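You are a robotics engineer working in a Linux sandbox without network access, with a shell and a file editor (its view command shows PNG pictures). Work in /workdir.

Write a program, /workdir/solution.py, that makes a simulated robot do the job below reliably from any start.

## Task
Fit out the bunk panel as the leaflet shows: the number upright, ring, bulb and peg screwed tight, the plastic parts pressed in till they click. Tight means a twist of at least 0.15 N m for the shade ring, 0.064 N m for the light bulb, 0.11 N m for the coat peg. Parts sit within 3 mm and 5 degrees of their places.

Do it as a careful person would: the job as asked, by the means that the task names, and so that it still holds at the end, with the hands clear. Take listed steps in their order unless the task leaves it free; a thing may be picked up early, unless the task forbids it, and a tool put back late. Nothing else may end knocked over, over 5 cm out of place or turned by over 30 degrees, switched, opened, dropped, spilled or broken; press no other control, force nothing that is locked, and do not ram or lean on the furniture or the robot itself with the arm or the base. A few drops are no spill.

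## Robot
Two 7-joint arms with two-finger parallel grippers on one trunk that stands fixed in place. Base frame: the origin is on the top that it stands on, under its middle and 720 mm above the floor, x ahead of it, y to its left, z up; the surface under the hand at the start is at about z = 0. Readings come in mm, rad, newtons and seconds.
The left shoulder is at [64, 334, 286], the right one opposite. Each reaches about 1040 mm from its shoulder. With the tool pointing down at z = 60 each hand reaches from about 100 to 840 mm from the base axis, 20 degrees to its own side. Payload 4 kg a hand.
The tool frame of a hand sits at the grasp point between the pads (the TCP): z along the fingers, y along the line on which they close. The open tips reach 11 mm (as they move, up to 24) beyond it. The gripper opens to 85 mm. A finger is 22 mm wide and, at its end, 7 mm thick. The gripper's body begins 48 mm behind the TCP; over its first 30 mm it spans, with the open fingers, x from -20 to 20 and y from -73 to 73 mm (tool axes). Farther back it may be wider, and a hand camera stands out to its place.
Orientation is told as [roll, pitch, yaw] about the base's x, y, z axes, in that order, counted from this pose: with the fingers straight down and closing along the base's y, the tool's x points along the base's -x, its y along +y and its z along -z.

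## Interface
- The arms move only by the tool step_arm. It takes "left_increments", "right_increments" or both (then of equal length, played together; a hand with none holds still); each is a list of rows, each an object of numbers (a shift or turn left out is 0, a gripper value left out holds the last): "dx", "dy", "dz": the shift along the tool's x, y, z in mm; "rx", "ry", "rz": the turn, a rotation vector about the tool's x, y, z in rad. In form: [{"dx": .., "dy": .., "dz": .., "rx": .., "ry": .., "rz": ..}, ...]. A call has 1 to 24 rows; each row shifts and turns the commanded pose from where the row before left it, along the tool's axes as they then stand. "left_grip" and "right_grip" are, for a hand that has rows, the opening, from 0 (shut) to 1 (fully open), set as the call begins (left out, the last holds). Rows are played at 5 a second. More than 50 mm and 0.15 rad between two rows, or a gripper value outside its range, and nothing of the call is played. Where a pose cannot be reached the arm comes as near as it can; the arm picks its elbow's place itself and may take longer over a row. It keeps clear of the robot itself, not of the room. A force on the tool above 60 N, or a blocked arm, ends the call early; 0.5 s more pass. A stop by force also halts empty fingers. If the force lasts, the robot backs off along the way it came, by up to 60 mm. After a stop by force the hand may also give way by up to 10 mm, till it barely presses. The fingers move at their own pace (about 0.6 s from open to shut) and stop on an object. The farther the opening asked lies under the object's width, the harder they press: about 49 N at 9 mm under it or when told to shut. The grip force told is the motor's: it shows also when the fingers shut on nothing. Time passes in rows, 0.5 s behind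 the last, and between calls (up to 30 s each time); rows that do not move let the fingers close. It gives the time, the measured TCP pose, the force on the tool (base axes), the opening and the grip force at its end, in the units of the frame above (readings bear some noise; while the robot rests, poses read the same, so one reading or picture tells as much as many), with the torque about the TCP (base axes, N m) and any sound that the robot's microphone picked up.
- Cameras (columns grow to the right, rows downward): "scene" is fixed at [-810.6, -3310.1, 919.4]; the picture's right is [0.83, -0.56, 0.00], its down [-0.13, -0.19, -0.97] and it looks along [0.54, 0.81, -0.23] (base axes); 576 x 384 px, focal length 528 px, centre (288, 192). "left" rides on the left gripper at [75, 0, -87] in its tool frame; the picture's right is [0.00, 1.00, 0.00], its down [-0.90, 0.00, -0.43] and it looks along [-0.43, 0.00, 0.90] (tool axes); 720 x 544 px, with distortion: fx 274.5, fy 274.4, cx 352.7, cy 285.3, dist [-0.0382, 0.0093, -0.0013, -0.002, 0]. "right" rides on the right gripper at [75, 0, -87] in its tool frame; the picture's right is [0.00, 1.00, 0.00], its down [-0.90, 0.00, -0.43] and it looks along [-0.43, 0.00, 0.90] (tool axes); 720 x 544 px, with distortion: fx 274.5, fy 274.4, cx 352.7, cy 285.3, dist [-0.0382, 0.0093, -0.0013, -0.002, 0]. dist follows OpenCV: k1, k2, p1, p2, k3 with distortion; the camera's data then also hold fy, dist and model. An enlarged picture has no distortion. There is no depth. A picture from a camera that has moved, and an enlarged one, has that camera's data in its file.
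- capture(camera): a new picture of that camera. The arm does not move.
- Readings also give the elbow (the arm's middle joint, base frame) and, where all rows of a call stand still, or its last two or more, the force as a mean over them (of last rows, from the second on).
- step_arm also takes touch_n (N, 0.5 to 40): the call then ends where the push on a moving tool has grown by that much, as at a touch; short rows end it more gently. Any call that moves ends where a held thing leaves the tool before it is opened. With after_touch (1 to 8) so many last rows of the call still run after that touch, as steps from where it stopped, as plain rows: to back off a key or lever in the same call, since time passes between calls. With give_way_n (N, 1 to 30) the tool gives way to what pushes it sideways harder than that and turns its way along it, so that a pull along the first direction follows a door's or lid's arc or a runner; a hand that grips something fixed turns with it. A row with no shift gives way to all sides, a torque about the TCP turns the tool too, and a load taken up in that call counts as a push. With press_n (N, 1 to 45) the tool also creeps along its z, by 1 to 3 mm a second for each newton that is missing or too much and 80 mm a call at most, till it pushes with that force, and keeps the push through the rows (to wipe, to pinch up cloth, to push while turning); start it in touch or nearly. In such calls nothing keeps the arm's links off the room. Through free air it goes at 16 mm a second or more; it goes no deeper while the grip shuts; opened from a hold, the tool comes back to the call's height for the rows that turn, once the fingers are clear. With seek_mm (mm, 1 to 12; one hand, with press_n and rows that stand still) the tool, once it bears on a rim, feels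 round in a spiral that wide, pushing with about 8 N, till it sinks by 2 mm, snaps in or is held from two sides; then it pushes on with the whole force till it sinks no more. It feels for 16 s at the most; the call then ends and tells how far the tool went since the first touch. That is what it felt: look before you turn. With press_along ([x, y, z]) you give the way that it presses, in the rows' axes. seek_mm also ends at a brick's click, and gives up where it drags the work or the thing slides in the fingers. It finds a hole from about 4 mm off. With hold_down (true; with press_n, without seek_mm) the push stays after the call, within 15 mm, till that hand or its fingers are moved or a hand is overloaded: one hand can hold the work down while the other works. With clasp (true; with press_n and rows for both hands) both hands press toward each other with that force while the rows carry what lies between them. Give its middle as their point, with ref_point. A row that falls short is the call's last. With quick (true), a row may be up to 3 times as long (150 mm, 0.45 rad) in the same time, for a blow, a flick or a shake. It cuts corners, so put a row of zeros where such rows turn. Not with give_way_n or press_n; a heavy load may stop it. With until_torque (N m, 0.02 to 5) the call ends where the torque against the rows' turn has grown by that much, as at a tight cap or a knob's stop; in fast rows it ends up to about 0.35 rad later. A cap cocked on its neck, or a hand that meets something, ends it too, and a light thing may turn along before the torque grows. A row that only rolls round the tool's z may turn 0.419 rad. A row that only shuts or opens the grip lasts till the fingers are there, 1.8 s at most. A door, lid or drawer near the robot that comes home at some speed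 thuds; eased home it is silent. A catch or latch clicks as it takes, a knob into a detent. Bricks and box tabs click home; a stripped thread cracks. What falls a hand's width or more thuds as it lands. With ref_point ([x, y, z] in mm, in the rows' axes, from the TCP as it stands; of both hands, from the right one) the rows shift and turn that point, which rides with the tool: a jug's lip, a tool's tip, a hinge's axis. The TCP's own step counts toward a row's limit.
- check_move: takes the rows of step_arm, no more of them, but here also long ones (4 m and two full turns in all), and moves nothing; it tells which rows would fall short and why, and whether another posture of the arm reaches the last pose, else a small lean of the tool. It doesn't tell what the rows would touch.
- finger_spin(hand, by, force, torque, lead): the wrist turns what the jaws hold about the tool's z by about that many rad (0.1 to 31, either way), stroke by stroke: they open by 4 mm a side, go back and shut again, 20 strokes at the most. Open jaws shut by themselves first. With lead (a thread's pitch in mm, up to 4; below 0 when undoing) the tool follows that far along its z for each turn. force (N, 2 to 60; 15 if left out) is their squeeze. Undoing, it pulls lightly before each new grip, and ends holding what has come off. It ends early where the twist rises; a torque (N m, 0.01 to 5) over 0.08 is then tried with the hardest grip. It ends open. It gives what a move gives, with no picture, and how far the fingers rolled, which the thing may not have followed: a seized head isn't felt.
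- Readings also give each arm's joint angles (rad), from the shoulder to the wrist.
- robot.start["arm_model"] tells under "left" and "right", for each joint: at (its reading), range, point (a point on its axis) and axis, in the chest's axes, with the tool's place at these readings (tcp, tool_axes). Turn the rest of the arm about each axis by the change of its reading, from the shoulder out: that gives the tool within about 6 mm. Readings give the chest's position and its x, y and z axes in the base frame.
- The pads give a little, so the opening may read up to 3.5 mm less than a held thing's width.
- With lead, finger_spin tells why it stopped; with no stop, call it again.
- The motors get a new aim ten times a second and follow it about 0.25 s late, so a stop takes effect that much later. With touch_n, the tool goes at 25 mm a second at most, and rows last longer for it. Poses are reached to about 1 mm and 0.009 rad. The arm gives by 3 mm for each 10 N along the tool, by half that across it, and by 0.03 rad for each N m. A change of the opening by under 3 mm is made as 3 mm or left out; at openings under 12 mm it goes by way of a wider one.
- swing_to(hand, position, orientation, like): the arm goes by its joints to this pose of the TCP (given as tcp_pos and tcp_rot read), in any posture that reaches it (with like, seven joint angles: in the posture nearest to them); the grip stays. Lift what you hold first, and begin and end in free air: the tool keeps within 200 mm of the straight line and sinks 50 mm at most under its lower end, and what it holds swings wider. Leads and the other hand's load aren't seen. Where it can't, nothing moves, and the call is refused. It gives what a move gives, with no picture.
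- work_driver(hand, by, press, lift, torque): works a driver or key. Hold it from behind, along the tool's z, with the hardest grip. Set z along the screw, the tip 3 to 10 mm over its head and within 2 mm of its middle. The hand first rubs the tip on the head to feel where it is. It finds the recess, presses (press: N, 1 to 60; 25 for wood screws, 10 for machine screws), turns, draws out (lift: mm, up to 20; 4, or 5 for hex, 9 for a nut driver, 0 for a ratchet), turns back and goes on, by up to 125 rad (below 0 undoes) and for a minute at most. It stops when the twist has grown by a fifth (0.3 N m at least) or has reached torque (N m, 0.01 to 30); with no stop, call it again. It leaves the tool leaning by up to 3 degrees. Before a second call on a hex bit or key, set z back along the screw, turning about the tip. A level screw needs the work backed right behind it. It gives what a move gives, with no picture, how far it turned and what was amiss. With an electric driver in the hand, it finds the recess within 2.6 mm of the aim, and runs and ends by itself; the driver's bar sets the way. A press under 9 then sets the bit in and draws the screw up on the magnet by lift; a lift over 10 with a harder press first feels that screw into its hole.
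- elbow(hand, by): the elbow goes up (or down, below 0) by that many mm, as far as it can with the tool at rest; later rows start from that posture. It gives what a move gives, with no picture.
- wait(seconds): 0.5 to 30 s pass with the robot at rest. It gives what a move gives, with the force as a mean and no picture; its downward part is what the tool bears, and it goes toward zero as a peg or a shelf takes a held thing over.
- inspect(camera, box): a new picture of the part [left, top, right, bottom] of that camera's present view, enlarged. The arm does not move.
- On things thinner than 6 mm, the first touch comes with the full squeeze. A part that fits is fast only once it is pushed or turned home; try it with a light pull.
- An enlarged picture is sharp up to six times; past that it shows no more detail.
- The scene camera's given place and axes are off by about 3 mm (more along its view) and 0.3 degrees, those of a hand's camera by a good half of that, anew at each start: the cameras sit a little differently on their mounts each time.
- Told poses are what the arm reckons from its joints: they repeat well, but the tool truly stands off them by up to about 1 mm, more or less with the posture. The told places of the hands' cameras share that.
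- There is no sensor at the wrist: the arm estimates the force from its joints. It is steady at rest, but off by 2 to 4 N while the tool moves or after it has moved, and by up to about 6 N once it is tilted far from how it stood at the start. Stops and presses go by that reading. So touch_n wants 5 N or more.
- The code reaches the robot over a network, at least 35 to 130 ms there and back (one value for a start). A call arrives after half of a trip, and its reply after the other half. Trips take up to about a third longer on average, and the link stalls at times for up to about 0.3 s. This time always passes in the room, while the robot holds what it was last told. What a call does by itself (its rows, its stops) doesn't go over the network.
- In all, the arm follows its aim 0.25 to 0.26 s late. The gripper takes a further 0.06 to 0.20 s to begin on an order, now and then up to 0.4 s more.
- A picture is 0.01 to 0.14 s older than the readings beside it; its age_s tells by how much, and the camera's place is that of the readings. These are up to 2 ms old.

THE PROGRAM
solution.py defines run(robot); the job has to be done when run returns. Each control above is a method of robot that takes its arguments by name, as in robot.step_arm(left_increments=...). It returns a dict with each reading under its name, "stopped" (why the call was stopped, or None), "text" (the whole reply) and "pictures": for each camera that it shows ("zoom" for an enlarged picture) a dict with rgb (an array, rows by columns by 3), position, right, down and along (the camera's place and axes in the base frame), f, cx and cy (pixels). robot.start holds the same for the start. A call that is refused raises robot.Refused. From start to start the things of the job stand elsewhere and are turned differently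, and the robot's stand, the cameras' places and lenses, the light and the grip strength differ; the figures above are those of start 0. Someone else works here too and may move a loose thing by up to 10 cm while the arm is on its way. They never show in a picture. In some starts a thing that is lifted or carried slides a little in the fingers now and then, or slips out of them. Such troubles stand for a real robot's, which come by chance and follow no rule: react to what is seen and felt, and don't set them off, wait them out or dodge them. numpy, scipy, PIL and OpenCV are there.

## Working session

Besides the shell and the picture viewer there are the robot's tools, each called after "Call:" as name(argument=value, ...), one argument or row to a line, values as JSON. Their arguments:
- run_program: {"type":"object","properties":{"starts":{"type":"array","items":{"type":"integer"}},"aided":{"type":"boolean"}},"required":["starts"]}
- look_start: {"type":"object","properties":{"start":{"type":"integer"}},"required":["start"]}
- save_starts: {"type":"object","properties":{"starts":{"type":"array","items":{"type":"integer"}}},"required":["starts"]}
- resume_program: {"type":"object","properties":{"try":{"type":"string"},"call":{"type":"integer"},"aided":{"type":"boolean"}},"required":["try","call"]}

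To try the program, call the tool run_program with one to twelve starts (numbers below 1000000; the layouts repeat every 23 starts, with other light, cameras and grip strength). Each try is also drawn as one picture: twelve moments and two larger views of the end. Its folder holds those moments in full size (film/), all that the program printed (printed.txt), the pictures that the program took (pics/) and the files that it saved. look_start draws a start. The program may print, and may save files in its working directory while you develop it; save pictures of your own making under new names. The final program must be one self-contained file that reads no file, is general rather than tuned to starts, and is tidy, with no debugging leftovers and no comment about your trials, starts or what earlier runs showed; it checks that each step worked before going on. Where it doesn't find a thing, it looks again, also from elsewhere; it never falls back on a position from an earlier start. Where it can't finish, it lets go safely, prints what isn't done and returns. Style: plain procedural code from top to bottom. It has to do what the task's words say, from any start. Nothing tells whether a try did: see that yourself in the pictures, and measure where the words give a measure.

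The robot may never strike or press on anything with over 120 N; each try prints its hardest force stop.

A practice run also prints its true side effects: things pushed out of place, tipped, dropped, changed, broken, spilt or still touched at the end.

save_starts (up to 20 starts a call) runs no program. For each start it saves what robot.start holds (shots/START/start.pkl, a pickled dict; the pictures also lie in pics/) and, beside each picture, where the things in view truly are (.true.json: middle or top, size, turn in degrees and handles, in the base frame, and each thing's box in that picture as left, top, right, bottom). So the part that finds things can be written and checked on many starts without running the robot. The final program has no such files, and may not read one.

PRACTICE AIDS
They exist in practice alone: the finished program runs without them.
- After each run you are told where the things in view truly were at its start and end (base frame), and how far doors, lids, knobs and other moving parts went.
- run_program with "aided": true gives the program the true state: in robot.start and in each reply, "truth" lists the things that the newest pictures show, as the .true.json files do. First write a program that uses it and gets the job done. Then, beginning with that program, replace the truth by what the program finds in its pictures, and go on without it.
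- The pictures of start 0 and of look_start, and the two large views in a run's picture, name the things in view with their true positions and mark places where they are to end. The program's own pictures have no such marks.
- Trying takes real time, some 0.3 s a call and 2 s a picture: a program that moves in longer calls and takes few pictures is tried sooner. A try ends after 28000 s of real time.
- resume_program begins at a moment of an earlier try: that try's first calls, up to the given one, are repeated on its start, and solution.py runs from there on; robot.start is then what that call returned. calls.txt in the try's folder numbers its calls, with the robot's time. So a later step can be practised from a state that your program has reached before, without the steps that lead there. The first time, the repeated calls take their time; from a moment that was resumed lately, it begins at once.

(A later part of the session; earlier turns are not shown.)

```bash
cd /workdir; cat src/c_vision.py src/c_wfind.py
```

```text
# ---------------------------------------------------------------- pictures

def project(picture, points):
    local = (points - picture.pose[:3, 3]) @ picture.pose[:3, :3]
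    return picture.f * local[..., :2] / np.maximum(local[..., 2:], 5.0) + picture.centre


def on_level(picture, pixel, height):
    """Where the ray through a pixel meets the level at this height."""
    ray = picture.pose[:3, :3] @ np.r_[(np.asarray(pixel) - picture.centre) / picture.f, 1.0]
    return picture.pose[:3, 3] + ray * (height - picture.pose[2, 3]) / min(ray[2], -0.05)


def camera_pose(data):
    pose = np.eye(4)
    pose[:3] = np.column_stack([data["right"], data["down"], data["along"], data["position"]])
    return pose


def take_picture(job, hand, points=None, margin=0.0):
    """An undistorted picture from a hand: its whole view, or enlarged round these points."""
    lens = job.robot.start["pictures"][hand]
    size = np.array(lens["rgb"].shape[1::-1], float)
    low, high = np.zeros(2), size
    if points is not None:
        view = SimpleNamespace(pose=tool_pose(job, hand) @ job.mount[hand], f=lens["f"],
                               centre=np.array([lens["cx"], lens["cy"]]))
        pixels = np.clip(project(view, np.vstack([points + s * margin * a for a in (X, Y) for s in (-1, 1)])), 0, size)
        half = size / 2 * np.clip(np.max(np.ptp(pixels, axis=0) / size) * 1.1, 0.18, 1)
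        middle = np.clip((pixels.min(axis=0) + pixels.max(axis=0)) / 2, half, size - half)
        low, high = middle - half, middle + half
    data = job.robot.inspect(camera=hand, box=[int(v) for v in (*low, *high)])["pictures"]["zoom"]
    told = camera_pose(data)
    return SimpleNamespace(rgb=np.asarray(data["rgb"], np.float32), f=data["f"], told=told, hand=hand,
                           centre=np.array([data["cx"], data["cy"]]) - 0.5, pose=told @ job.camera_error[hand],
                           tool=told @ inverse(job.mount[hand]), gripper=gripper_solids(finger_gap(job, hand)),
                           colours=None)


def paint(mask, pixels, value):
    corners = cv2.convexHull(np.clip(pixels * 8, -1e6, 1e6).round().astype(np.int32))
    cv2.fillConvexPoly(mask, corners, value, shift=3)


def paint_solids(mask, picture, solids, pose, value):
    for body in solids:
        points = apply(pose, body.points)
        ahead = (points - picture.pose[:3, 3]) @ picture.pose[:3, 2] > 5
        if ahead.sum() > 2:
            paint(mask, project(picture, points[ahead]), value)


# ---------------------------------------------------------------- measuring by edges

def hidden(eye, points, solids, pose, swell):
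    """Which points these solids, grown by `swell` mm, hide from the eye."""
    eye, points = apply(inverse(pose), eye), apply(inverse(pose), points)
    result = np.zeros(len(points), bool)
    for body in solids:
        height = body.planes[:, :3] @ eye + body.planes[:, 3] - swell
        rate = (points - eye) @ body.planes[:, :3].T
        crossing = -height / np.where(np.abs(rate) < 1e-9, 1e-9, rate)
        enters = np.where(rate < 0, crossing, 0).max(axis=1)
        leaves = np.where(rate >= 0, crossing, 1).min(axis=1)
        result |= enters < np.minimum(leaves, 1)
    return result


def visible_edges(model, pose, picture, others):
    """Points on the model's edges that the picture shows, the edges' normals there, and weights."""
    points, along, first, second = model.edges.transpose(1, 0, 2)
    eye = picture.pose[:3, 3]
    sight = unit(apply(inverse(pose), eye) - points)
    facing_first, facing_second = np.sum(sight * first, axis=1), np.sum(sight * second, axis=1)
    bend = np.sum(first * second, axis=1)
    outline, drawn = facing_first * facing_second < 0, bend > 0.99995
    inner = ((bend < 0.85) | drawn) & (facing_first > 0.1) & (facing_second > 0.1)
    chosen = np.flatnonzero(outline | inner)
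    places = apply(pose, points[chosen])
    pixels = project(picture, places)
    keep = np.all((pixels > 6) & (pixels < np.array(picture.rgb.shape[1::-1]) - 6), axis=1)
    chosen, places = chosen[keep], places[keep]
    beside = apply(pose, points[chosen] + 0.3 * unit(first[chosen] + second[chosen]))
    keep = drawn[chosen] | ~hidden(eye, beside, model.solids, pose, 0.0)
    keep &= ~hidden(eye, places, picture.gripper, picture.tool, 0.8)
    for other, other_pose in others:
        keep &= ~hidden(eye, beside, other.solids, other_pose, 0.1)
    chosen, places = chosen[keep], places[keep]
    tangent = unit(project(picture, apply(pose, points[chosen] + along[chosen])) - project(picture, places))
    return points[chosen], tangent[:, ::-1] * [1, -1], np.where(outline | drawn, 1.0, 0.5)[chosen]


def edge_strength(picture, pixels, normals, offsets):
    """The change of colour across each edge point, at these offsets along its normal."""
    def colours(across):
        total = 0
        for along in (-3, -1.5, 0, 1.5, 3):
            at = (pixels + along * normals[:, ::-1] * [1, -1])[:, None] + across[:, None] * normals[:, None]
            total += cv2.remap(picture.rgb, at.astype(np.float32), None, cv2.INTER_LINEAR,
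                               borderMode=cv2.BORDER_REPLICATE)
        return total / 5
    return np.linalg.norm(colours(offsets + 1.0) - colours(offsets - 1.0), axis=2)


def match_edges(model, pose, picture, others, reach):
    """Pair the model's visible edge points with the picture's edges within `reach` mm."""
    points, normals, weights = visible_edges(model, pose, picture, others)
    if len(points) < 5:
        return None
    places = apply(pose, points)
    pixels = project(picture, places)
    scale = picture.f / np.median((places - picture.pose[:3, 3]) @ picture.pose[:3, 2])
    span = max(reach * scale, 2.0)
    offsets = np.linspace(-span, span, 41)
    strength = edge_strength(picture, pixels, normals, offsets)
    before, here, after = strength[:, :-2], strength[:, 1:-1], strength[:, 2:]
    worth = ((here >= before) & (here > after)) * here / (here + 25) * np.exp(-2 * (offsets[1:-1] / span) ** 2)
    best = np.arange(len(points)), worth.argmax(axis=1)
    fine = (after[best] - before[best]) / np.maximum(4 * here[best] - 2 * before[best] - 2 * after[best], 1e-6)
    found = offsets[1:-1][best[1]] + np.clip(fine, -0.5, 0.5) * (offsets[1] - offsets[0])
    clear = (worth[best] > 0) * here[best] ** 2 / (here[best] ** 2 + 10 ** 2)
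    return SimpleNamespace(picture=picture, points=points, normals=normals, weights=weights, clear=clear, scale=scale,
                           span=span, strength=strength, level=np.sum(pixels * normals, axis=1), found=found)


def edge_shift(match, pose):
    """How many pixels each matched point moves along its normal when the model takes this pose."""
    return np.sum(project(match.picture, apply(pose, match.points)) * match.normals, axis=1) - match.level


def measure(model, pose, pictures, spread, others=(), axes=np.eye(4), reach=4.0):
    """Fit a model's edges to pictures.

    `spread` tells how far the given pose may be off, in shift and turn about these axes.
    Gives the pose and the share of the model's edges that the pictures bear out.
    """
    frame = axes.copy()
    frame[:3, 3] = apply(pose, model.middle)

    def posed(step):
        return frame @ nudge(step * spread) @ inverse(frame) @ pose

    def linearised(step, within):
        matches = [m for m in (match_edges(model, posed(step), p, others, within) for p in pictures) if m]
        probes = [posed(step + 0.01 * e) for e in np.eye(6)]
        return matches, [np.column_stack([edge_shift(m, probe) for probe in probes]) / 0.01 for m in matches]

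    step = np.zeros(6)
    matches, slopes = linearised(step, reach)
    random = np.random.default_rng(0)
    for width in (0.8, 0.4, 0.2, 0.1):
        trials = step + width * random.normal(size=(500, 6)) * np.linspace(0, 1, 500)[:, None] ** 0.3
        score = -0.003 * np.sum(trials ** 2, axis=1)
        for m, slope in zip(matches, slopes):
            soft = cv2.GaussianBlur(m.strength / (m.strength + 25), (0, 1), 0.3 + 2.5 * width)
            index = np.clip(np.rint(20 + 20 * trials @ slope.T / m.span), 0, 40).astype(int)
            score += soft[np.arange(len(soft)), index] @ m.weights / sum(k.weights.sum() for k in matches)
        step = trials[score.argmax()]
    agreement = 0.0
    for within in (reach / 2.5, 1.0, 0.8):
        matches, slopes = linearised(step, within)
        if not matches:
            return pose, 0.0
        slope = np.vstack([s / m.scale for m, s in zip(matches, slopes)])
        wanted = np.concatenate([m.found / m.scale for m in matches])
        trust = np.concatenate([m.weights * m.clear for m in matches])
        noise = np.concatenate([np.full(len(m.found), max(0.3, 0.8 / m.scale, within / 3)) for m in matches])
        change = np.zeros(6)
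        for _ in range(6):
            closeness = 1 / (1 + ((wanted - slope @ change) / noise) ** 2)
            weight = trust * closeness ** 2 / noise ** 2
            change = np.linalg.solve(slope.T * weight @ slope + np.eye(6), slope.T @ (weight * wanted) - step)
        step = step + change
        agreement = float(trust @ closeness / sum(m.weights.sum() for m in matches))
    return posed(step), agreement



# ---------------------------------------------------------------- finding by colour

TABLE_LOW, TABLE_HIGH = np.array([-70, -800]), np.array([760, 850])
TABLE_COLOUR = np.array([160, 195, 220], np.float32) / 255
HUE_SATURATION_VALUE = {
    "red": ((-20, 12), (0.15, 1), (0.2, 2)), "orange": ((16, 62), (0.4, 1), (0.4, 2)),
    "brown": ((5, 30), (0.25, 1), (0.08, 0.62)), "tan": ((15, 36), (0.3, 0.8), (0.3, 1.1)),
    "pine": ((31, 100), (0.1, 0.58), (0.3, 2)), "green": ((120, 165), (0.25, 1), (0.08, 0.8)),
    "teal": ((162, 194), (0.3, 1), (0.12, 1.1)), "blue": ((212, 232), (0.45, 1), (0.2, 2)),
    "black": ((-30, 330), (0, 0.5), (0, 0.42)), "grey": ((-30, 330), (0, 0.19), (0.15, 0.92))}


def on_table(points):
    return bool(np.all((points[..., :2] > TABLE_LOW) & (points[..., :2] < TABLE_HIGH)))


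def colour_masks(picture):
    """A mask for each colour, judged against the table nearby so that light and colour cast drop out."""
    rgb = cv2.GaussianBlur(picture.rgb, (0, 0), 0.8) + 1
    red, green, blue = rgb.transpose(2, 0, 1)
    tint = 1 - red / blue
    bluish = (tint > 0.07) & (tint < 0.45) & (green > red) & (green < 1.06 * blue) & (blue > 70)
    if bluish.mean() < 0.01:
        table = TABLE_COLOUR * 255
    else:
        usual = np.median(rgb[bluish], axis=0)
        alike = (bluish & (np.abs(tint / (1 - usual[0] / usual[2]) - 1) < 0.45)).astype(np.float32)[..., None]
        sums = cv2.blur(cv2.blur(np.dstack([rgb * alike, alike]), (61, 61)), (61, 61))
        table = (sums[..., :3] + 0.05 * usual) / (sums[..., 3:] + 0.05)
    hue, saturation, value = cv2.cvtColor(rgb / table * TABLE_COLOUR, cv2.COLOR_RGB2HSV).transpose(2, 0, 1)
    tones = (hue + 30) % 360 - 30, saturation, value
    masks = {colour: np.all([(tone >= low) & (tone <= high) for tone, (low, high) in zip(tones, limits)], axis=0)
             for colour, limits in HUE_SATURATION_VALUE.items()}
    paleness = 1 - tint / (1 - table[..., 0] / table[..., 2])
    masks["white"] = (paleness > 0.45) & (saturation < 0.2) & (value > 0.8)
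    paper = (paleness > 0.6) & (saturation < 0.2) & (value > 0.65)
    masks["paper"] = paper | (masks["pine"] & (cv2.blur(paper.astype(np.float32), (61, 61)) > 0.2))
    masks["table"] = (np.abs(hue - 207) < 18) & (np.abs(saturation - 0.27) < 0.15) & (value > 0.45)
    return masks


def free_view(picture, others):
    """The part of a picture that neither the robot nor these things hide."""
    mask = np.ones(picture.rgb.shape[:2], np.uint8)
    paint_solids(mask, picture, picture.gripper, picture.tool, 0)
    mask = cv2.erode(mask, np.ones((7, 7)))
    for model, pose in [(FIXTURES, np.eye(4)), *others]:
        paint_solids(mask, picture, model.solids, pose, 0)
    return cv2.erode(mask, np.ones((3, 3))) > 0


def coloured_view(picture, model, free):
    """The model's colour in a picture, at a size that just shows the model's shape."""
    if picture.colours is None:
        picture.colours = colour_masks(picture)
    size = min(1.0, 30 * picture.pose[2, 3] / (picture.f * model.radius))
    coloured, free = (cv2.resize(mask.astype(np.float32), None, fx=size, fy=size, interpolation=cv2.INTER_AREA)
                      for mask in (picture.colours[model.colour] & free, free))
    return SimpleNamespace(pose=picture.pose, f=picture.f * size, centre=(picture.centre + 0.5) * size - 0.5,
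                           coloured=coloured, free=free)


def colour_contrast(model, pose, views):
    """How much more of the model's colour there is within its outline than just round it."""
    total, seen = 0.0, 0.0
    for view in views:
        corners = apply(pose, model.corners)
        if ((corners - view.pose[:3, 3]) @ view.pose[:3, 2]).min() < -0.5 * model.radius:
            continue
        pixels = project(view, corners)
        low = np.maximum(pixels.min(axis=0) - 5, 0).astype(int)
        high = np.minimum(pixels.max(axis=0) + 6, view.free.shape[::-1]).astype(int)
        if np.any(high - low < 8):
            continue
        window = SimpleNamespace(pose=view.pose, f=view.f, centre=view.centre - low)
        inside = np.zeros((high - low)[::-1], np.uint8)
        paint_solids(inside, window, model.solids, pose, 1)
        around = cv2.dilate(inside, np.ones((7, 7))) - inside
        whole = inside.sum()
        for hole in model.holes if pose[2, 2] > 0.9 else ():
            paint(inside, project(window, apply(pose, hole)), 0)
        coloured, free = (image[low[1]:high[1], low[0]:high[0]] for image in (view.coloured, view.free))
        shown = np.vdot(free, inside)
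        weight = shown / (inside.sum() + 1) * np.sqrt(whole)
        total += weight * (np.vdot(coloured, inside) / (shown + 1) - np.vdot(coloured, around) / (np.vdot(free, around) + 1))
        seen += weight
    return total / (seen + 5)


def coloured_spots(model, views, height):
    """Places on the table where a view shows a patch of the model's colour, the likeliest first."""
    spots = []
    for view in views:
        patches = cv2.morphologyEx((view.coloured > 0.5).astype(np.uint8), cv2.MORPH_CLOSE, np.ones((3, 3)))
        _, _, stats, middles = cv2.connectedComponentsWithStats(patches)
        for area, middle in zip(stats[1:, cv2.CC_STAT_AREA], middles[1:]):
            spot = on_level(view, middle, height)
            share = area * (np.linalg.norm(spot - view.pose[:3, 3]) / view.f / model.radius) ** 2
            if area > 15 and 0.08 < share < 9 and on_table(spot):
                spots.append((abs(np.log(share / 1.5)), spot[:2]))
    chosen = []
    for _, spot in sorted(spots, key=lambda entry: entry[0]):
        if all(np.linalg.norm(spot - other) > 0.4 * model.radius for other in chosen):
            chosen.append(spot)
    return chosen[:30]


def climb(model, pose, views):
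    """Slide and turn a model on its level till its outline suits the colours best."""
    best = colour_contrast(model, pose, views)
    for step in model.radius * np.array([0.25, 0.1, 0.04]):
        for _ in range(8):
            middle = shift(*apply(pose, model.middle))
            moves = [shift(*(sign * step * axis)) for axis in (X, Y) for sign in (-1, 1)]
            moves += [middle @ turn(Z, sign * step / model.radius) @ inverse(middle) for sign in (-1, 1)]
            scores = [colour_contrast(model, change @ pose, views) for change in moves]
            if max(scores) <= best:
                break
            best, pose = max(scores), moves[np.argmax(scores)] @ pose
    return pose, best


def best_turned(model, rest, spot, views):
    """The model in this rest at this spot, turned the way that suits the colours best."""
    span = 2 * np.pi / (model.symmetry if abs(rest[2, 2]) > 0.99 else 1)
    poses = [shift(*spot) @ turn(Z, yaw) @ rest for yaw in np.arange(0, span - 0.01, np.pi / 8)]
    return max(((pose, colour_contrast(model, pose, views)) for pose in poses), key=lambda entry: entry[1])


def colour_views(model, pictures, others, level=0.0):
    masked = [(other, pose) for other, pose in others
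              if other.colour == model.colour or (other.radius > 130 and (level == 0 or other.colour == "paper"))]
    return [coloured_view(picture, model, free_view(picture, masked)) for picture in pictures]


def search(model, pictures, others, spots=None, level=0.0):
    """Search pictures for a model that rests at this level. Gives its pose, or None, and a score."""
    def leading(entries, count):
        return sorted(entries, key=lambda entry: -entry[1])[:count]

    views = colour_views(model, pictures, others, level)
    if spots is None:
        spots = coloured_spots(model, views, level + min(model.middle[2], 25))
    guesses = [leading([best_turned(model, rest, (*spot, level), views) for rest in model.rests], 1)[0]
               for spot in spots]
    best, best_score = None, 0.0
    for lead, lead_contrast in leading([climb(model, pose, views) for pose, _ in leading(guesses, 8)], 4):
        if lead_contrast < 1.2 * best_score:
            break
        spot = (*apply(lead, model.middle)[:2], level)
        for rest in model.rests:
            pose, contrast = climb(model, best_turned(model, rest, spot, views)[0], views)
            if contrast < 0.6 * lead_contrast:
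                continue
            slack = 0.04 * model.radius + 2
            spread = np.array([slack, slack, 0.7, 0.003, 0.003, 2 * slack / model.radius])
            middle = shift(*apply(pose, model.middle))
            for yaw in np.arange(4) * np.pi / 2:
                guess = middle @ turn(Z, yaw) @ inverse(middle) @ pose
                if colour_contrast(model, guess, views) < 0.75 * contrast:
                    continue
                found, agreement = measure(model, guess, pictures, spread, others, reach=slack)
                score = colour_contrast(model, found, views) * agreement * (1.0 if found[2, 2] > 0.9 else 0.85)
                if score > best_score and on_table(apply(found, model.corners)):
                    best, best_score = found, score
                if model.symmetry >= 4 and abs(rest[2, 2]) > 0.99:
                    break
    return best, best_score
```

```bash
cd /workdir; cat src/d_kin.py src/e_travel.py
```

```text
# ---------------------------------------------------------------- the arms

UPPER_ARM, FOREARM, HAND_LENGTH = 420.8, 314.3, 309.5
JOINT_LOW = np.array([-2.9, -2.1, -2.9, 0.45, -2.8, -1.9, -2.75])
JOINT_HIGH = np.array([2.9, 2.1, 2.9, 2.45, 2.8, 1.9, 2.75])
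JOINT_STOP = np.array([3.03, 2.18, 3.03, 2.52, 3.03, 2.02, 3.03])


def joint_signs(job, hand):
    """The arms mirror each other; these signs make every joint turn the same way."""
    s = np.sign(job.arms[hand]["axis"][0][2])
    return np.array([s, 1, -s, 1, -s, 1, -s])


def shoulder(job, hand):
    return np.array([*job.arms[hand]["point"][0][:2], 0.0]) + job.chest


def forward(job, hand, joints):
    """The elbow's place and the tool's pose at these joint angles."""
    a = joints * joint_signs(job, hand)
    elbow = shift(*shoulder(job, hand)) @ turn(Z, a[0]) @ turn(Y, a[1]) @ shift(z=UPPER_ARM)
    wrist = elbow @ turn(Z, a[2]) @ turn(Y, a[3]) @ shift(z=FOREARM)
    return elbow[:3, 3], wrist @ turn(Z, a[4]) @ turn(Y, a[5]) @ turn(Z, a[6] + np.pi) @ shift(z=HAND_LENGTH)


def posture(job, hand, tool):
    """Joint angles, elbow up, that reach the tool pose well within the joints' ranges, or None."""
    x, y, z = apply(tool, [0, 0, -HAND_LENGTH]) - shoulder(job, hand)
    reach = np.hypot(x, y)
    cosine = (reach ** 2 + z ** 2 - UPPER_ARM ** 2 - FOREARM ** 2) / (2 * UPPER_ARM * FOREARM)
    if abs(cosine) > 1 or reach < 150:
        return None
    heading, bend = np.arctan2(y, x), np.arccos(cosine)
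    lean = np.arctan2(reach, z) - np.arctan2(FOREARM * np.sin(bend), UPPER_ARM + FOREARM * cosine)
    rest = turn(Y, -lean - bend) @ turn(Z, -heading) @ tool
    nearest = np.arctan(rest[1, 2] * rest[0, 2] / (rest[0, 2] ** 2 + 1e-9))
    for twist in (nearest, wrap(nearest + np.pi)):
        local = turn(Z, -twist) @ rest
        pitch = np.arctan2(local[0, 2], local[2, 2])
        roll = wrap(np.arctan2(local[1, 0], local[1, 1]) + np.pi)
        joints = np.array([heading, lean, 0, bend, twist, pitch, roll]) * joint_signs(job, hand)
        if np.all((joints > JOINT_LOW) & (joints < JOINT_HIGH)):
            return joints
    return None


def follow(job, hand, joints, goal):
    """The joint angles that a straight move to this pose leads to, or None if it meets a joint's limit."""
    def offset(a, b):
        return np.r_[(b[:3, 3] - a[:3, 3]) / 300, a[:3, :3] @ rotation_between(a, b)]

    for _ in range(30):
        tool = forward(job, hand, joints)[1]
        error = offset(tool, goal)
        if np.linalg.norm(error) < 0.005:
            return joints
        slopes = np.column_stack([offset(tool, forward(job, hand, joints + 1e-3 * e)[1]) for e in np.eye(7)]) / 1e-3
        step = slopes.T @ np.linalg.solve(slopes @ slopes.T + 1e-3 * np.eye(6), error)
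        joints = joints + step * min(1.0, 0.15 / np.abs(step).max())
        if np.any(np.abs(joints) > JOINT_STOP):
            return None
    return None


def call(job, control, **arguments):
    """Work one of the robot's controls and keep its readings."""
    reply = getattr(job.robot, control)(**arguments)
    job.readings.update(reply)
    return reply


def tool_pose(job, hand):
    pose = shift(*job.readings[hand + "_tcp_pos"])
    pose[:3, :3] = Rotation.from_euler("xyz", job.readings[hand + "_tcp_rot"]).as_matrix()
    return pose @ DOWN


def joints_now(job, hand):
    return np.array(job.readings[hand + "_joint angles"])


def finger_gap(job, hand):
    return job.readings[hand + "_finger_gap"]


def rows_between(start, goal, pace):
    """Rows for a straight move, each at most `pace` mm long."""
    way, rotation = goal[:3, 3] - start[:3, 3], rotation_between(start, goal)
    count = int(max(1, np.ceil(np.linalg.norm(way) / pace), np.ceil(np.linalg.norm(rotation) / 0.12)))
    rows = []
    for i in range(count):
        axes = (start @ turn(rotation, i / count))[:3, :3]
        values = np.r_[axes.T @ way, rotation] / count
        rows.append(dict(zip(("dx", "dy", "dz", "rx", "ry", "rz"), values.tolist())))
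    return rows


def play(job, hand, rows, opening=None, **options):
    """Play rows on one hand, with the fingers set to `opening` mm. Gives the last reply."""
    if opening is not None:
        options[hand + "_grip"] = float(np.clip(opening / 85, 0, 1))
    for i in range(0, len(rows), 24):
        reply = call(job, "step_arm", **{hand + "_increments": rows[i:i + 24]}, **options)
        if reply["stopped"]:
            break
    return reply


def move(job, hand, goal, pace=35.0, **options):
    return play(job, hand, rows_between(tool_pose(job, hand), goal, pace), **options)


def set_fingers(job, hand, opening):
    return play(job, hand, [{}] * 3, opening)


def swing(job, hand, goal, joints):
    angles = Rotation.from_matrix((goal @ DOWN)[:3, :3]).as_euler("xyz")
    return call(job, "swing_to", hand=hand, position=goal[:3, 3].tolist(), orientation=angles.tolist(),
                like=joints.tolist())


# ---------------------------------------------------------------- keeping clear

PARKED = {hand: shift(300, side * 565, 330) @ turn(Z, -side * np.pi / 2) @ DOWN for hand, side in zip(HANDS, (1, -1))}


@lru_cache(maxsize=None)
def hand_spheres(*gaps):
    """Spheres (x, y, z, radius) in the tool's frame that cover the hand at each of these openings."""
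    half = [(0, 50, -68, 23), (0, 18, -68, 23), (58, 18, -158, 38)]
    for gap in gaps:
        tip, pad = tip_reach(gap), gap / 2
        half += [(x, pad + y, tip - 1, 1) for x in (-10, -3, 3, 10) for y in (1, 6)]
        half += [(x, pad + 3.5, tip - z, 3.5) for x in (-7.5, 0, 7.5) for z in (5, 12, 19, 26, 34)]
        half += [(0, pad + 8, tip - z, 7.5) for z in (14, 24, 34)]
        half += [(x, pad + 18, tip - 54, 17) for x in (-5, 5)]
    body = [(82, 0, -103, 30), (50, 0, -108, 25), (0, 0, -108, 44)] + [(0, 0, -z, 55) for z in (150, 190, 230, 270)]
    return np.vstack([half, np.array(half) * [1, -1, 1, 1], body])


def carried_spheres(job, hand):
    """Spheres in the tool's frame that cover the hand as it is, with what it holds."""
    spheres = hand_spheres(round(finger_gap(job, hand)))
    if job.held is None or job.held.hand != hand:
        return spheres
    outline = SHAPES[job.held.name].edges[:, 0]
    outline = apply(inverse(job.held.grip), outline[::len(outline) // 150 + 1])
    return np.vstack([spheres, np.column_stack([outline, np.zeros(len(outline))])])


def clearance(job, centres, radii, skip=()):
    """The least room between these spheres and the things on the table, up to 40 mm."""
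    least = 40.0
    for model, pose in [(FIXTURES, np.eye(4)), *scenery(job, *skip)]:
        local = (centres - pose[:3, 3]) @ pose[:3, :3]
        near = np.linalg.norm(local - model.middle, axis=1) - radii < model.radius + least
        for body in model.solids if near.any() else ():
            heights = (local[near] @ body.planes[:, :3].T + body.planes[:, 3]).max(axis=1)
            least = min(least, np.min(heights - radii[near]))
    return least


def scenery(job, *skip):
    """The models and poses of all the things whose places are known, but for these."""
    return [(SHAPES[name], pose) for name, pose in job.places.items() if name not in skip]


def room_at(job, hand, tool, spheres, skip=(), joints=None):
    """The room that hand and arm have with the tool at this pose; below 0 where they don't fit or reach."""
    centres, radii = apply(tool, spheres[:, :3]), spheres[:, 3]
    above_table = np.min(centres[:, 2] - radii)
    if joints is None and above_table > 1:
        joints = posture(job, hand, tool)
    if joints is None or above_table <= 1:
        return -100.0
    elbow, wrist = forward(job, hand, joints)[0], apply(tool, [0, 0, -HAND_LENGTH])
    arm = np.vstack([np.linspace(shoulder(job, hand), elbow, 7)[3:], np.linspace(elbow, wrist, 6)[1:]])
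    return clearance(job, np.vstack([centres, arm]), np.r_[radii, np.full(len(arm), 60)], skip)


def straight_way(job, hand, joints, start, goal, spheres):
    """The joint angles at the end of a straight move, or None if it isn't clear."""
    last = follow(job, hand, joints, goal)
    if last is None:
        return None
    rooms = [room_at(job, hand, between(start, goal, share), spheres, joints=joints + share * (last - joints))
             for share in np.linspace(0, 1, int(distance(start, goal) / 20 + angle_between(start, goal) / 0.15) + 2)]
    return last if min(rooms) >= min(12, rooms[0] - 1, rooms[-1] - 1) else None


def swing_way(job, hand, first, last, spheres):
    """Postures that divide a swing into gentle arcs, or None if it isn't clear."""
    postures = np.linspace(first, last, int(np.abs(last - first).max() / 0.1) + 6)
    tools = [forward(job, hand, joints)[1] for joints in postures]
    path = np.array([tool[:3, 3] for tool in tools])
    if path[:, 2].min() < 50 or any(room_at(job, hand, tool, spheres, joints=joints) < 18
                                    for tool, joints in zip(tools, postures)):
        return None
    bulge = np.linalg.norm(path - np.linspace(path[0], path[-1], len(path)), axis=1).max()
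    sag = min(path[0, 2], path[-1, 2]) - path[:, 2].min()
    return np.linspace(first, last, int(np.sqrt(max(bulge / 150, sag / 30))) + 2)[1:]


def raised(job, hand, pose, height):
    """The pose lifted to this height, and drawn toward the shoulder if the arm's reach asks for it."""
    pose = shift(z=max(0.0, height - pose[2, 3])) @ pose
    inward = unit((shoulder(job, hand) - apply(pose, [0, 0, -HAND_LENGTH])) * [1, 1, 0])
    for pull in (0, 50, 100, 170, -50):
        if posture(job, hand, shift(*(pull * inward)) @ pose) is not None:
            return shift(*(pull * inward)) @ pose
    return pose


def go(job, hand, goal, **options):
    """A straight move that has to get through."""
    if distance(tool_pose(job, hand), goal) > 0.2 or angle_between(tool_pose(job, hand), goal) > 0.003:
        stopped = move(job, hand, goal, **options)["stopped"]
        if stopped or distance(tool_pose(job, hand), goal) > 8:
            raise Trouble(f"the {hand} arm did not get there ({stopped})")


def travel(job, hand, goal):
    """Bring the tool to this pose by a clear way, with the other arm parked."""
    other = HANDS[1 - HANDS.index(hand)]
    if goal is not PARKED[hand] and distance(tool_pose(job, other), PARKED[other]) > 20:
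        travel(job, other, PARKED[other])
    spheres, wanted = carried_spheres(job, hand), posture(job, hand, goal)
    if wanted is None:
        raise Trouble(f"the {hand} arm does not reach")
    start, joints = tool_pose(job, hand), joints_now(job, hand)
    if np.abs(wanted - joints).max() < 1.0:
        last = straight_way(job, hand, joints, start, goal, spheres)
        if last is not None and np.abs(wanted - last).max() < 0.3:
            return go(job, hand, goal)
    for height in (0, 100, 130, 170, 220, 280, 340, 400):
        up, over = raised(job, hand, start, height), raised(job, hand, goal, height)
        first, last = straight_way(job, hand, joints, start, up, spheres), posture(job, hand, over)
        if first is None or last is None or straight_way(job, hand, last, over, goal, spheres) is None:
            continue
        if swing_way(job, hand, first, last, spheres) is None:
            continue
        go(job, hand, up)
        start, joints = tool_pose(job, hand), joints_now(job, hand)
        stages = swing_way(job, hand, joints, last, spheres)
        if stages is None:
            continue
        for pose, stage in zip([forward(job, hand, stage)[1] for stage in stages[:-1]] + [over], stages):
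            stopped = swing(job, hand, pose, stage)["stopped"]
            if stopped:
                raise Trouble(f"the {hand} arm was stopped ({stopped})")
        return go(job, hand, goal)
    raise Trouble(f"no clear way for the {hand} arm")
```

```bash
cd /workdir; cat src/f_look.py src/g_plan.py
```

```text
# ---------------------------------------------------------------- looking round

FOUND = 0.1
IN_BLOCK = {"ledge": shift(0, 50, 4), BRACKETS[0]: shift(-70, -42, 4), BRACKETS[1]: shift(10, -42, 4)}
STEADY = np.array([3, 3, 0.5, 0.003, 0.003, 0.03])


def sight_line(heading, elevation):
    return np.array([np.cos(heading) * np.cos(elevation), np.sin(heading) * np.cos(elevation), np.sin(elevation)])


def viewpoints(job, point, directions, span, hands=HANDS):
    """The hands and tool poses that see a point from `span` mm off in these directions, the nearest first."""
    options = []
    for rank, direction in enumerate(directions):
        eye = point + span * direction
        if any(hidden(eye, point[None] + 12 * Z, model.solids, pose, 0.0)[0] for model, pose in
               [(FIXTURES, np.eye(4)), *scenery(job)] if apply(pose, model.corners)[:, 2].max() > point[2] + 45):
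            continue
        facing = shift(*eye) @ turn(np.cross(Z, direction), 1 / np.sinc(np.arccos(direction[2]) / np.pi))
        for hand in hands:
            for roll in np.radians(np.arange(0, 360, 30)):
                tool = facing @ turn(Z, roll) @ DOWN @ shift(*-job.mount[hand][:3, 3])
                if room_at(job, hand, tool, hand_spheres(85)) > 25:
                    effort = np.abs(posture(job, hand, tool) - joints_now(job, hand)) @ [3, 2, 1, 2, 1, 1, 0.5]
                    options.append((effort + 0.5 * rank, hand, tool))
    return [option[1:] for option in sorted(options, key=lambda option: option[0])]


def look_at(job, point, directions, span, margin):
    """A picture of what lies within `margin` mm of a point, from one of these directions."""
    for hand, tool in viewpoints(job, point, directions, span)[:1]:
        travel(job, hand, tool)
        return take_picture(job, hand, point[None], margin)
    raise Trouble("no place to look from")


def survey(job, x=300):
    """Pictures of the whole table."""
    pictures = []
    for hand in HANDS:
        for y in (45, 305, 565):
            tool = PARKED[hand].copy()
            tool[:2, 3] = x, np.sign(tool[1, 3]) * y
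            if room_at(job, hand, tool, hand_spheres(85)) > 25:
                travel(job, hand, tool)
                pictures.append(take_picture(job, hand))
    return pictures


def calibrate(job, hand, pictures):
    """Work out how this hand's camera sits on its mount, from views of the panel."""
    panel, others, sightings = SHAPES["panel"], scenery(job, "panel"), []
    for picture in pictures:
        pose, agreement = measure(panel, job.places["panel"], [picture], np.array([4, 4, 3, 0.01, 0.01, 0.01]),
                                  others, reach=7.0)
        points = visible_edges(panel, pose, picture, others)[0][::4]
        if agreement > 0.5 and len(points) > 60:
            noise = 0.3 * np.sqrt(len(points)) * picture.f / 250
            sightings.append((picture, points, project(picture, apply(pose, points)), noise))

    def poses(values):
        x, y = job.places["panel"][:2, 3] + values[6:8]
        yaw = np.arctan2(*job.places["panel"][[1, 0], 0]) + values[8] / 100
        return nudge(values[:6] * [1.5, 1.5, 1.5, 0.003, 0.003, 0.003]), shift(x, y) @ turn(Z, yaw)

    def misfit(values):
        error, pose = poses(values)
        return np.concatenate([values[:6], 0.1 * values[6:]] + [
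            (project(SimpleNamespace(pose=p.told @ error, f=p.f, centre=p.centre), apply(pose, points)) - pixels).ravel()
            / noise for p, points, pixels, noise in sightings])

    job.camera_error[hand], job.places["panel"] = poses(least_squares(misfit, np.zeros(9)).x)
    for picture in pictures:
        picture.pose = picture.told @ job.camera_error[hand]


def calibration_views(job, hand):
    """Two pictures of the panel with the hand turned round in between."""
    directions = [Z] + [sight_line(heading, 1.3) for heading in (np.pi, np.pi / 2, -np.pi / 2)]
    tools = [tool for _, tool in viewpoints(job, job.places["panel"][:3, 3], directions, 280, [hand])]
    pictures = []
    for tool in tools[:1] + [tool for tool in tools if angle_between(tool, tools[0]) > 2.5][:1]:
        travel(job, hand, tool)
        pictures.append(take_picture(job, hand, apply(job.places["panel"], SHAPES["panel"].corners)))
    return pictures


def free_spots(pictures):
    """Points where these pictures show bare table all round."""
    spots = []
    for x in range(160, 560, 60):
        for y in range(-600, 601, 60):
            for picture in pictures:
                pixels = project(picture, np.vstack([circle(radius, 0, x, y) for radius in (25, 50)])).astype(int)
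                if np.all((pixels >= 0) & (pixels < picture.rgb.shape[1::-1])) and \
                        picture.colours["table"][pixels[:, 1], pixels[:, 0]].mean() > 0.9:
                    spots.append((x, y))
                    break
    return spots


def nearest_twin(name, pose, like):
    """Of the poses that look the same as this one, the nearest to `like`."""
    symmetry = SHAPES[name].symmetry
    twins = [pose @ turn(Z, 2 * np.pi * i / symmetry) for i in range(symmetry)]
    if name in MODULES:
        twins += [twin @ END_FOR_END for twin in twins]
    return min(twins, key=lambda twin: angle_between(twin, like))


def confirmed(job, name, pose, pictures):
    """The pose measured anew if these pictures show the thing about there, else None."""
    model, others = SHAPES[name], scenery(job, name)
    pose, agreement = measure(model, pose, pictures, STEADY, others)
    contrast = colour_contrast(model, pose, colour_views(model, pictures, others, level=1.0))
    return pose if agreement > 0.4 and contrast > 0.25 else None


def locate(job, name, pictures):
    """Search pictures for a thing and note its place. Tells whether it was found."""
    model, others = SHAPES[name], scenery(job, name)
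    if name in IN_BLOCK and "block" in job.places:
        sides = [job.places["block"] @ turn(Z, yaw) for yaw in (0, np.pi)]
        if name == "ledge" and not any(bracket in job.places for bracket in BRACKETS):
            views = colour_views(model, pictures, others, level=1.0)
            job.places["block"] = max(sides, key=lambda side: colour_contrast(model, side @ IN_BLOCK[name], views))
        pose = confirmed(job, name, job.places["block"] @ IN_BLOCK[name], pictures)
        if pose is not None:
            job.places[name] = pose
            return True
    spots = [(x, y) for x in range(150, 700, 100) for y in range(-500, 501, 100)] if name == "leaflet" else None
    pose, score = search(model, pictures, others, spots)
    if score > FOUND:
        job.places[name] = pose
    return score > FOUND


def first_look(job):
    """Park both arms, survey the table, calibrate the cameras and find everything."""
    for hand in sorted(HANDS, key=lambda hand: -abs(tool_pose(job, hand)[1, 3])):
        go(job, hand, raised(job, hand, tool_pose(job, hand), 340))
        travel(job, hand, PARKED[hand])
    pictures = []
    for x in (300, 230, 370):
        pictures += survey(job, x)
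        if all([locate(job, name, pictures) for name in ("leaflet", "panel", "block")][:2]):
            break
    else:
        raise Trouble("the panel was not found")
    for hand in HANDS:
        pictures += calibration_views(job, hand)
        calibrate(job, hand, [picture for picture in pictures if picture.hand == hand])
    for name in list(SHAPES)[2:]:
        locate(job, name, pictures)
    job.spots = free_spots(pictures)


# ---------------------------------------------------------------- reading marks

def face_shades(picture, pose, points):
    pixels = project(picture, apply(pose, points)).astype(np.float32)
    return cv2.remap(cv2.GaussianBlur(picture.rgb, (0, 0), 1.0), pixels, None, cv2.INTER_LINEAR)


def face_grid(half_x, half_y, z):
    x, y = np.meshgrid(np.arange(-half_x, half_x + 0.1, 0.5), np.arange(-half_y, half_y + 0.1, 0.5))
    return np.dstack([x, y, np.full(x.shape, z)])


def turned_by_number(pose, picture):
    """The tile's pose with its y pointing up the number, or None if the number can't be read."""
    grid = face_grid(15, 15, 23)
    figure = np.zeros(grid.shape[:2], np.float32)
    cv2.fillPoly(figure, [np.rint(2 * SEVEN[:, :2] + 30).astype(np.int32)], 1)
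    poses = [pose @ turn(Z, i * np.pi / 2) for i in range(4)]
    likeness = [np.corrcoef(face_shades(picture, p, grid)[..., 1].ravel(), figure.ravel())[0, 1] for p in poses]
    return poses[np.argmax(likeness)] if max(likeness) > 0.6 else None


def turned_by_face(pose, picture):
    """The module's pose with its z toward the marked end, or None if neither end shows well."""
    for end in (pose, pose @ END_FOR_END):
        if unit(picture.pose[:3, 3] - apply(end, 30 * Z)) @ end[:3, 2] > 0.45:
            shades = np.log(face_shades(picture, end, face_grid(7, 11, 30)) + 25)
            shades -= cv2.GaussianBlur(shades, (0, 0), 5)
            roughness = np.percentile(np.abs(shades).max(axis=2), 97)
            return end if roughness > 0.13 else end @ END_FOR_END
    return None


# ---------------------------------------------------------------- choosing grips

def sides(count, width, first=0.0, skew=0.0):
    """Frames whose y is a line on which the fingers can close, each with the part's width there."""
    return [(turn(Z, first + 2 * np.pi * i / count) @ turn(X, skew), width) for i in range(count)]


def gripping(point, depth, tips, fitting_sides, other_sides=(), leans=(0,)):
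    """How a part is held.

    The pads bear round `point`, with their tips up to `depth` past it. To be fitted, the part is
    held from above at one of these leans, with the tips at the height `tips`.
    """
    return SimpleNamespace(point=point, depth=depth, tips=tips, sides=fitting_sides, leans=np.radians(leans),
                           all_sides=[*fitting_sides, *other_sides])


QUARTER = np.pi / 2
PLATE_LEANS = (0, -15, 15, -30, 30)
GRIPPING = {
    "holder": gripping((0, 0, 36), 10, 26, sides(ROUND, 26)),
    "shade": gripping((0, 0, 12.5), 9, 4, sides(ROUND, 58.4)),
    "ring": gripping((0, 0, 13), 9, 13.5, sides(ROUND, 36.6)),
    "bulb": gripping((0, 0, 53.5), 14, 33, sides(ROUND, 45), sides(ROUND, 45, skew=0.5) + sides(ROUND, 45, skew=-0.5)),
    "frame": gripping((0, 0, 15.5), 7, 11.5, sides(2, 54)),
    **{name: gripping((0, 0, 15), 8, 19, sides(2, 32), sides(2, 24, QUARTER) + sides(2, 30, skew=QUARTER)
                      + sides(2, 30, skew=-QUARTER)) for name in MODULES},
    "cover": gripping((0, 0, 7), 4, 4, sides(2, 58)),
    "peg": gripping((0, 0, 32), 9, 23, sides(ROUND, 30)),
    "tile": gripping((0, 0, 17.5), 7, 14.5, sides(4, 36)),
    **{name: gripping((0, 2, 55), 10, 46, sides(2, 9, QUARTER), leans=PLATE_LEANS) for name in BRACKETS},
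    "ledge": gripping((0, 0, 57), 10, 48, sides(2, 9), leans=PLATE_LEANS),
}


def seating(at, z, entry, turns, short=0.0):
    """Where a part sits on the panel, in all its ways round.

    It first meets its seat at `entry` above that, and the fingers can bring it to `short` above it.
    """
    poses = [shift(*at, z) @ turn(Z, 2 * np.pi * i / turns) for i in range(turns)]
    return SimpleNamespace(poses=poses, entry=entry, short=short)


SEATS = {
    "holder": seating(LAMP_AT, 12, 14, 4),
    "shade": seating(LAMP_AT, 34, 26, ROUND),
    "ring": seating(LAMP_AT, 36.5, 23.5, ROUND),
    "bulb": seating(LAMP_AT, 42, 18, ROUND),
    "frame": seating(FRAME_AT, 12, 14, 2, short=4.5),
    **{name: seating((FRAME_AT[0] + i * BAY_PITCH, FRAME_AT[1]), 14, 15, 2) for i, name in enumerate(MODULES, -1)},
    "cover": seating(FRAME_AT, 26, 18, 2),
    "peg": seating(STUD_AT, 26, 10, ROUND),
    "tile": seating(TILE_AT, 14, 12, 1),
    **{name: seating((side * SLOT_X, SLOT_Y), 11, 15, 1) for side, name in zip((-1, 1), BRACKETS)},
    "ledge": seating((0, SLOT_Y + 18), 26, 56, 2),
}
STEEPEST = np.radians(61)
APPROACH = 65.0


def tilt(pose):
    return np.arccos(np.clip(pose[2, 2], -1, 1))


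def lean_of(tool):
    return np.pi - tilt(tool)


def base_pose(job, base):
    return np.eye(4) if base is None else job.places[base]


def grip_pose(point, side, lean, depth, width):
    """The tool's pose in the part's frame."""
    return shift(*point) @ side @ turn(Y, lean) @ DOWN @ shift(z=depth - tip_reach(width))


def awkwardness(job, hand, tool, gaps, name):
    """How tight a squeeze it is to bring the tool here along its z; infinite where it can't be done."""
    spheres, back = hand_spheres(*(round(gap) for gap in gaps)), tool @ shift(z=-APPROACH)
    room = room_at(job, hand, tool, spheres, [name])
    if room < 1.5 or room_at(job, hand, back, spheres, [name]) < 8:
        return np.inf
    joints, before = posture(job, hand, tool), posture(job, hand, back)
    if np.abs(joints - before).max() > 1.2 or room_at(job, hand, between(tool, back, 0.4), spheres, [name]) < 2:
        return np.inf
    strain = np.maximum(0, np.maximum(JOINT_LOW + 0.35 - joints, joints - JOINT_HIGH + 0.35)).sum()
    return 8 / (room + 1) + 2 * strain + 0.15 * abs(joints[6])


def taking(job, name, pose, hand, grip, width):
    """One way to take a part, with its cost."""
    tool = pose @ grip
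    cost, opening = min((awkwardness(job, hand, tool, (width, width + spare), name) + 9 / spare - 0.5, width + spare)
                        for spare in (18, 9))
    here, there = tool_pose(job, hand), tool @ shift(z=-APPROACH)
    cost += min(1.5, distance(here, there) / 100 + 2 * angle_between(here, there))
    return SimpleNamespace(hand=hand, grip=grip, width=width, opening=opening, cost=cost)


def bound_for(plan, base, seat, cost):
    return SimpleNamespace(**{**vars(plan), "base": base, "seat": seat, "cost": cost})


def plan_fitting(job, name, pose):
    """The best way to take an upright part from this pose straight to its seat, or None."""
    how, plans, seatings = GRIPPING[name], [], {}
    for hand, (side, width), lean in product(HANDS, how.sides, how.leans) if tilt(pose) < 0.2 else ():
        grip = grip_pose(how.point, side, lean, how.point[2] - how.tips, width)
        plan = taking(job, name, pose, hand, grip, width)
        for seat in SEATS[name].poses if plan.cost < np.inf else ():
            tool = shift(z=SEATS[name].short) @ job.places["panel"] @ seat @ grip
            key = hand, lean, *np.rint(tool[:2, 0] * 20)
            if key not in seatings:
                seatings[key] = awkwardness(job, hand, tool, (width, width + 9), name)
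            cost = plan.cost + seatings[key] + 0.1 * angle_between(tool, pose @ grip) + 7 * abs(lean)
            plans.append(bound_for(plan, "panel", seat, cost))
    return min((plan for plan in plans if plan.cost < np.inf), key=lambda plan: plan.cost, default=None)


def staging_places(job, name, pose, rest):
    """Where a part could be set down in this rest: the name of a base and a pose on it, the nearest first."""
    yaws = [turn(Z, yaw) for yaw in np.radians(np.arange(0, 360, 30))]
    if name == "bulb" and tilt(rest) < 0.1:
        return [("stand", yaw @ rest) for yaw in yaws if "stand" in job.places]
    goal, reach = (job.places["panel"] @ SEATS[name].poses[0])[:2, 3], SHAPES[name].radius + 25
    spots = [spot for spot in job.spots if clearance(job, np.array([[*spot, 15]]), np.array([reach]), [name]) > 0]
    spots.sort(key=lambda spot: np.linalg.norm(spot - pose[:2, 3]) + 0.7 * np.linalg.norm(spot - goal))
    return [(None, shift(*spot) @ yaw @ rest) for spot in spots[:40] for yaw in yaws]


def takings(job, name, pose):
    """All the ways in which a part at this pose can be taken."""
    how, plans = GRIPPING[name], []
    for rank, (side, width) in enumerate(how.all_sides):
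        for hand, lean in product(HANDS, np.radians(np.arange(-180, 180, 15))):
            tool = pose @ grip_pose(how.point, side, lean, 0, width)
            if abs(tool[2, 1]) > 0.13 or lean_of(tool) > STEEPEST or posture(job, hand, tool) is None:
                continue
            for share in (1, 0.7, 0.4, 0):
                plan = taking(job, name, pose, hand, grip_pose(how.point, side, lean, how.depth * share, width), width)
                plan.cost += 1.5 * (1 - share) + lean_of(tool) ** 2 + (rank >= len(how.sides))
                plans.append(plan)
    return [plan for plan in plans if plan.cost < np.inf]


def stagings(job, name, pose, plans, rest):
    """Ways to take a part by one of these plans and set it down in this rest, roughly the best first."""
    turns = SHAPES[name].symmetry if tilt(rest) > 0.1 else 1
    twins = [turn(Z, 2 * np.pi * i / turns) for i in range(turns)]
    options = [(plan.cost + lean_of(rest @ twin @ plan.grip) ** 2 + 3 * abs((rest @ twin @ plan.grip)[2, 1]), plan, twin)
               for plan in plans for twin in twins if lean_of(rest @ twin @ plan.grip) < STEEPEST]
    places = staging_places(job, name, pose, rest)
    ways = [(cost + k / 60, i, k) for i, (cost, _, _) in enumerate(options) for k in range(len(places))]
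    for cost, i, k in sorted(ways)[:20000]:
        (_, plan, twin), (base, seat) = options[i], places[k]
        tool = base_pose(job, base) @ seat @ twin @ plan.grip
        cost += awkwardness(job, plan.hand, tool, (plan.width, plan.width + 18), name)
        if cost < np.inf:
            yield bound_for(plan, base, seat @ twin, cost)


def plan_staging(job, name, pose):
    """A way to stand a part where it can be taken for fitting, or else to lay it where it can be stood up."""
    plans = takings(job, name, pose)
    for rest in sorted((rest for rest in SHAPES[name].rests if tilt(rest) < tilt(pose) + 0.3), key=tilt):
        ways, tried = stagings(job, name, pose, plans, rest), set()
        for _ in range(6):
            for plan in sorted(islice(ways, 40), key=lambda plan: plan.cost):
                goal = base_pose(job, plan.base) @ plan.seat
                key = tuple(np.rint(np.r_[goal[:2, 3] / 10, goal[:2, 2] * 5, goal[:2, 0] * 5 * (SHAPES[name].symmetry < 4)]))
                if key not in tried and len(tried) < 25 and leads_on(job, name, pose, goal):
                    return plan
                tried.add(key)
    return None


def leads_on(job, name, pose, goal):
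    """Whether a part at `goal` is a step nearer to being fitted than at `pose`."""
    if tilt(goal) < 0.1:
        return plan_fitting(job, name, goal) is not None
    if tilt(goal) < tilt(pose) - 0.3:
        return True
    upright = min(SHAPES[name].rests, key=tilt)
    plans = [plan for plan in takings(job, name, goal) if plan.cost < 5]
    return next(stagings(job, name, goal, plans, upright), None) is not None
```

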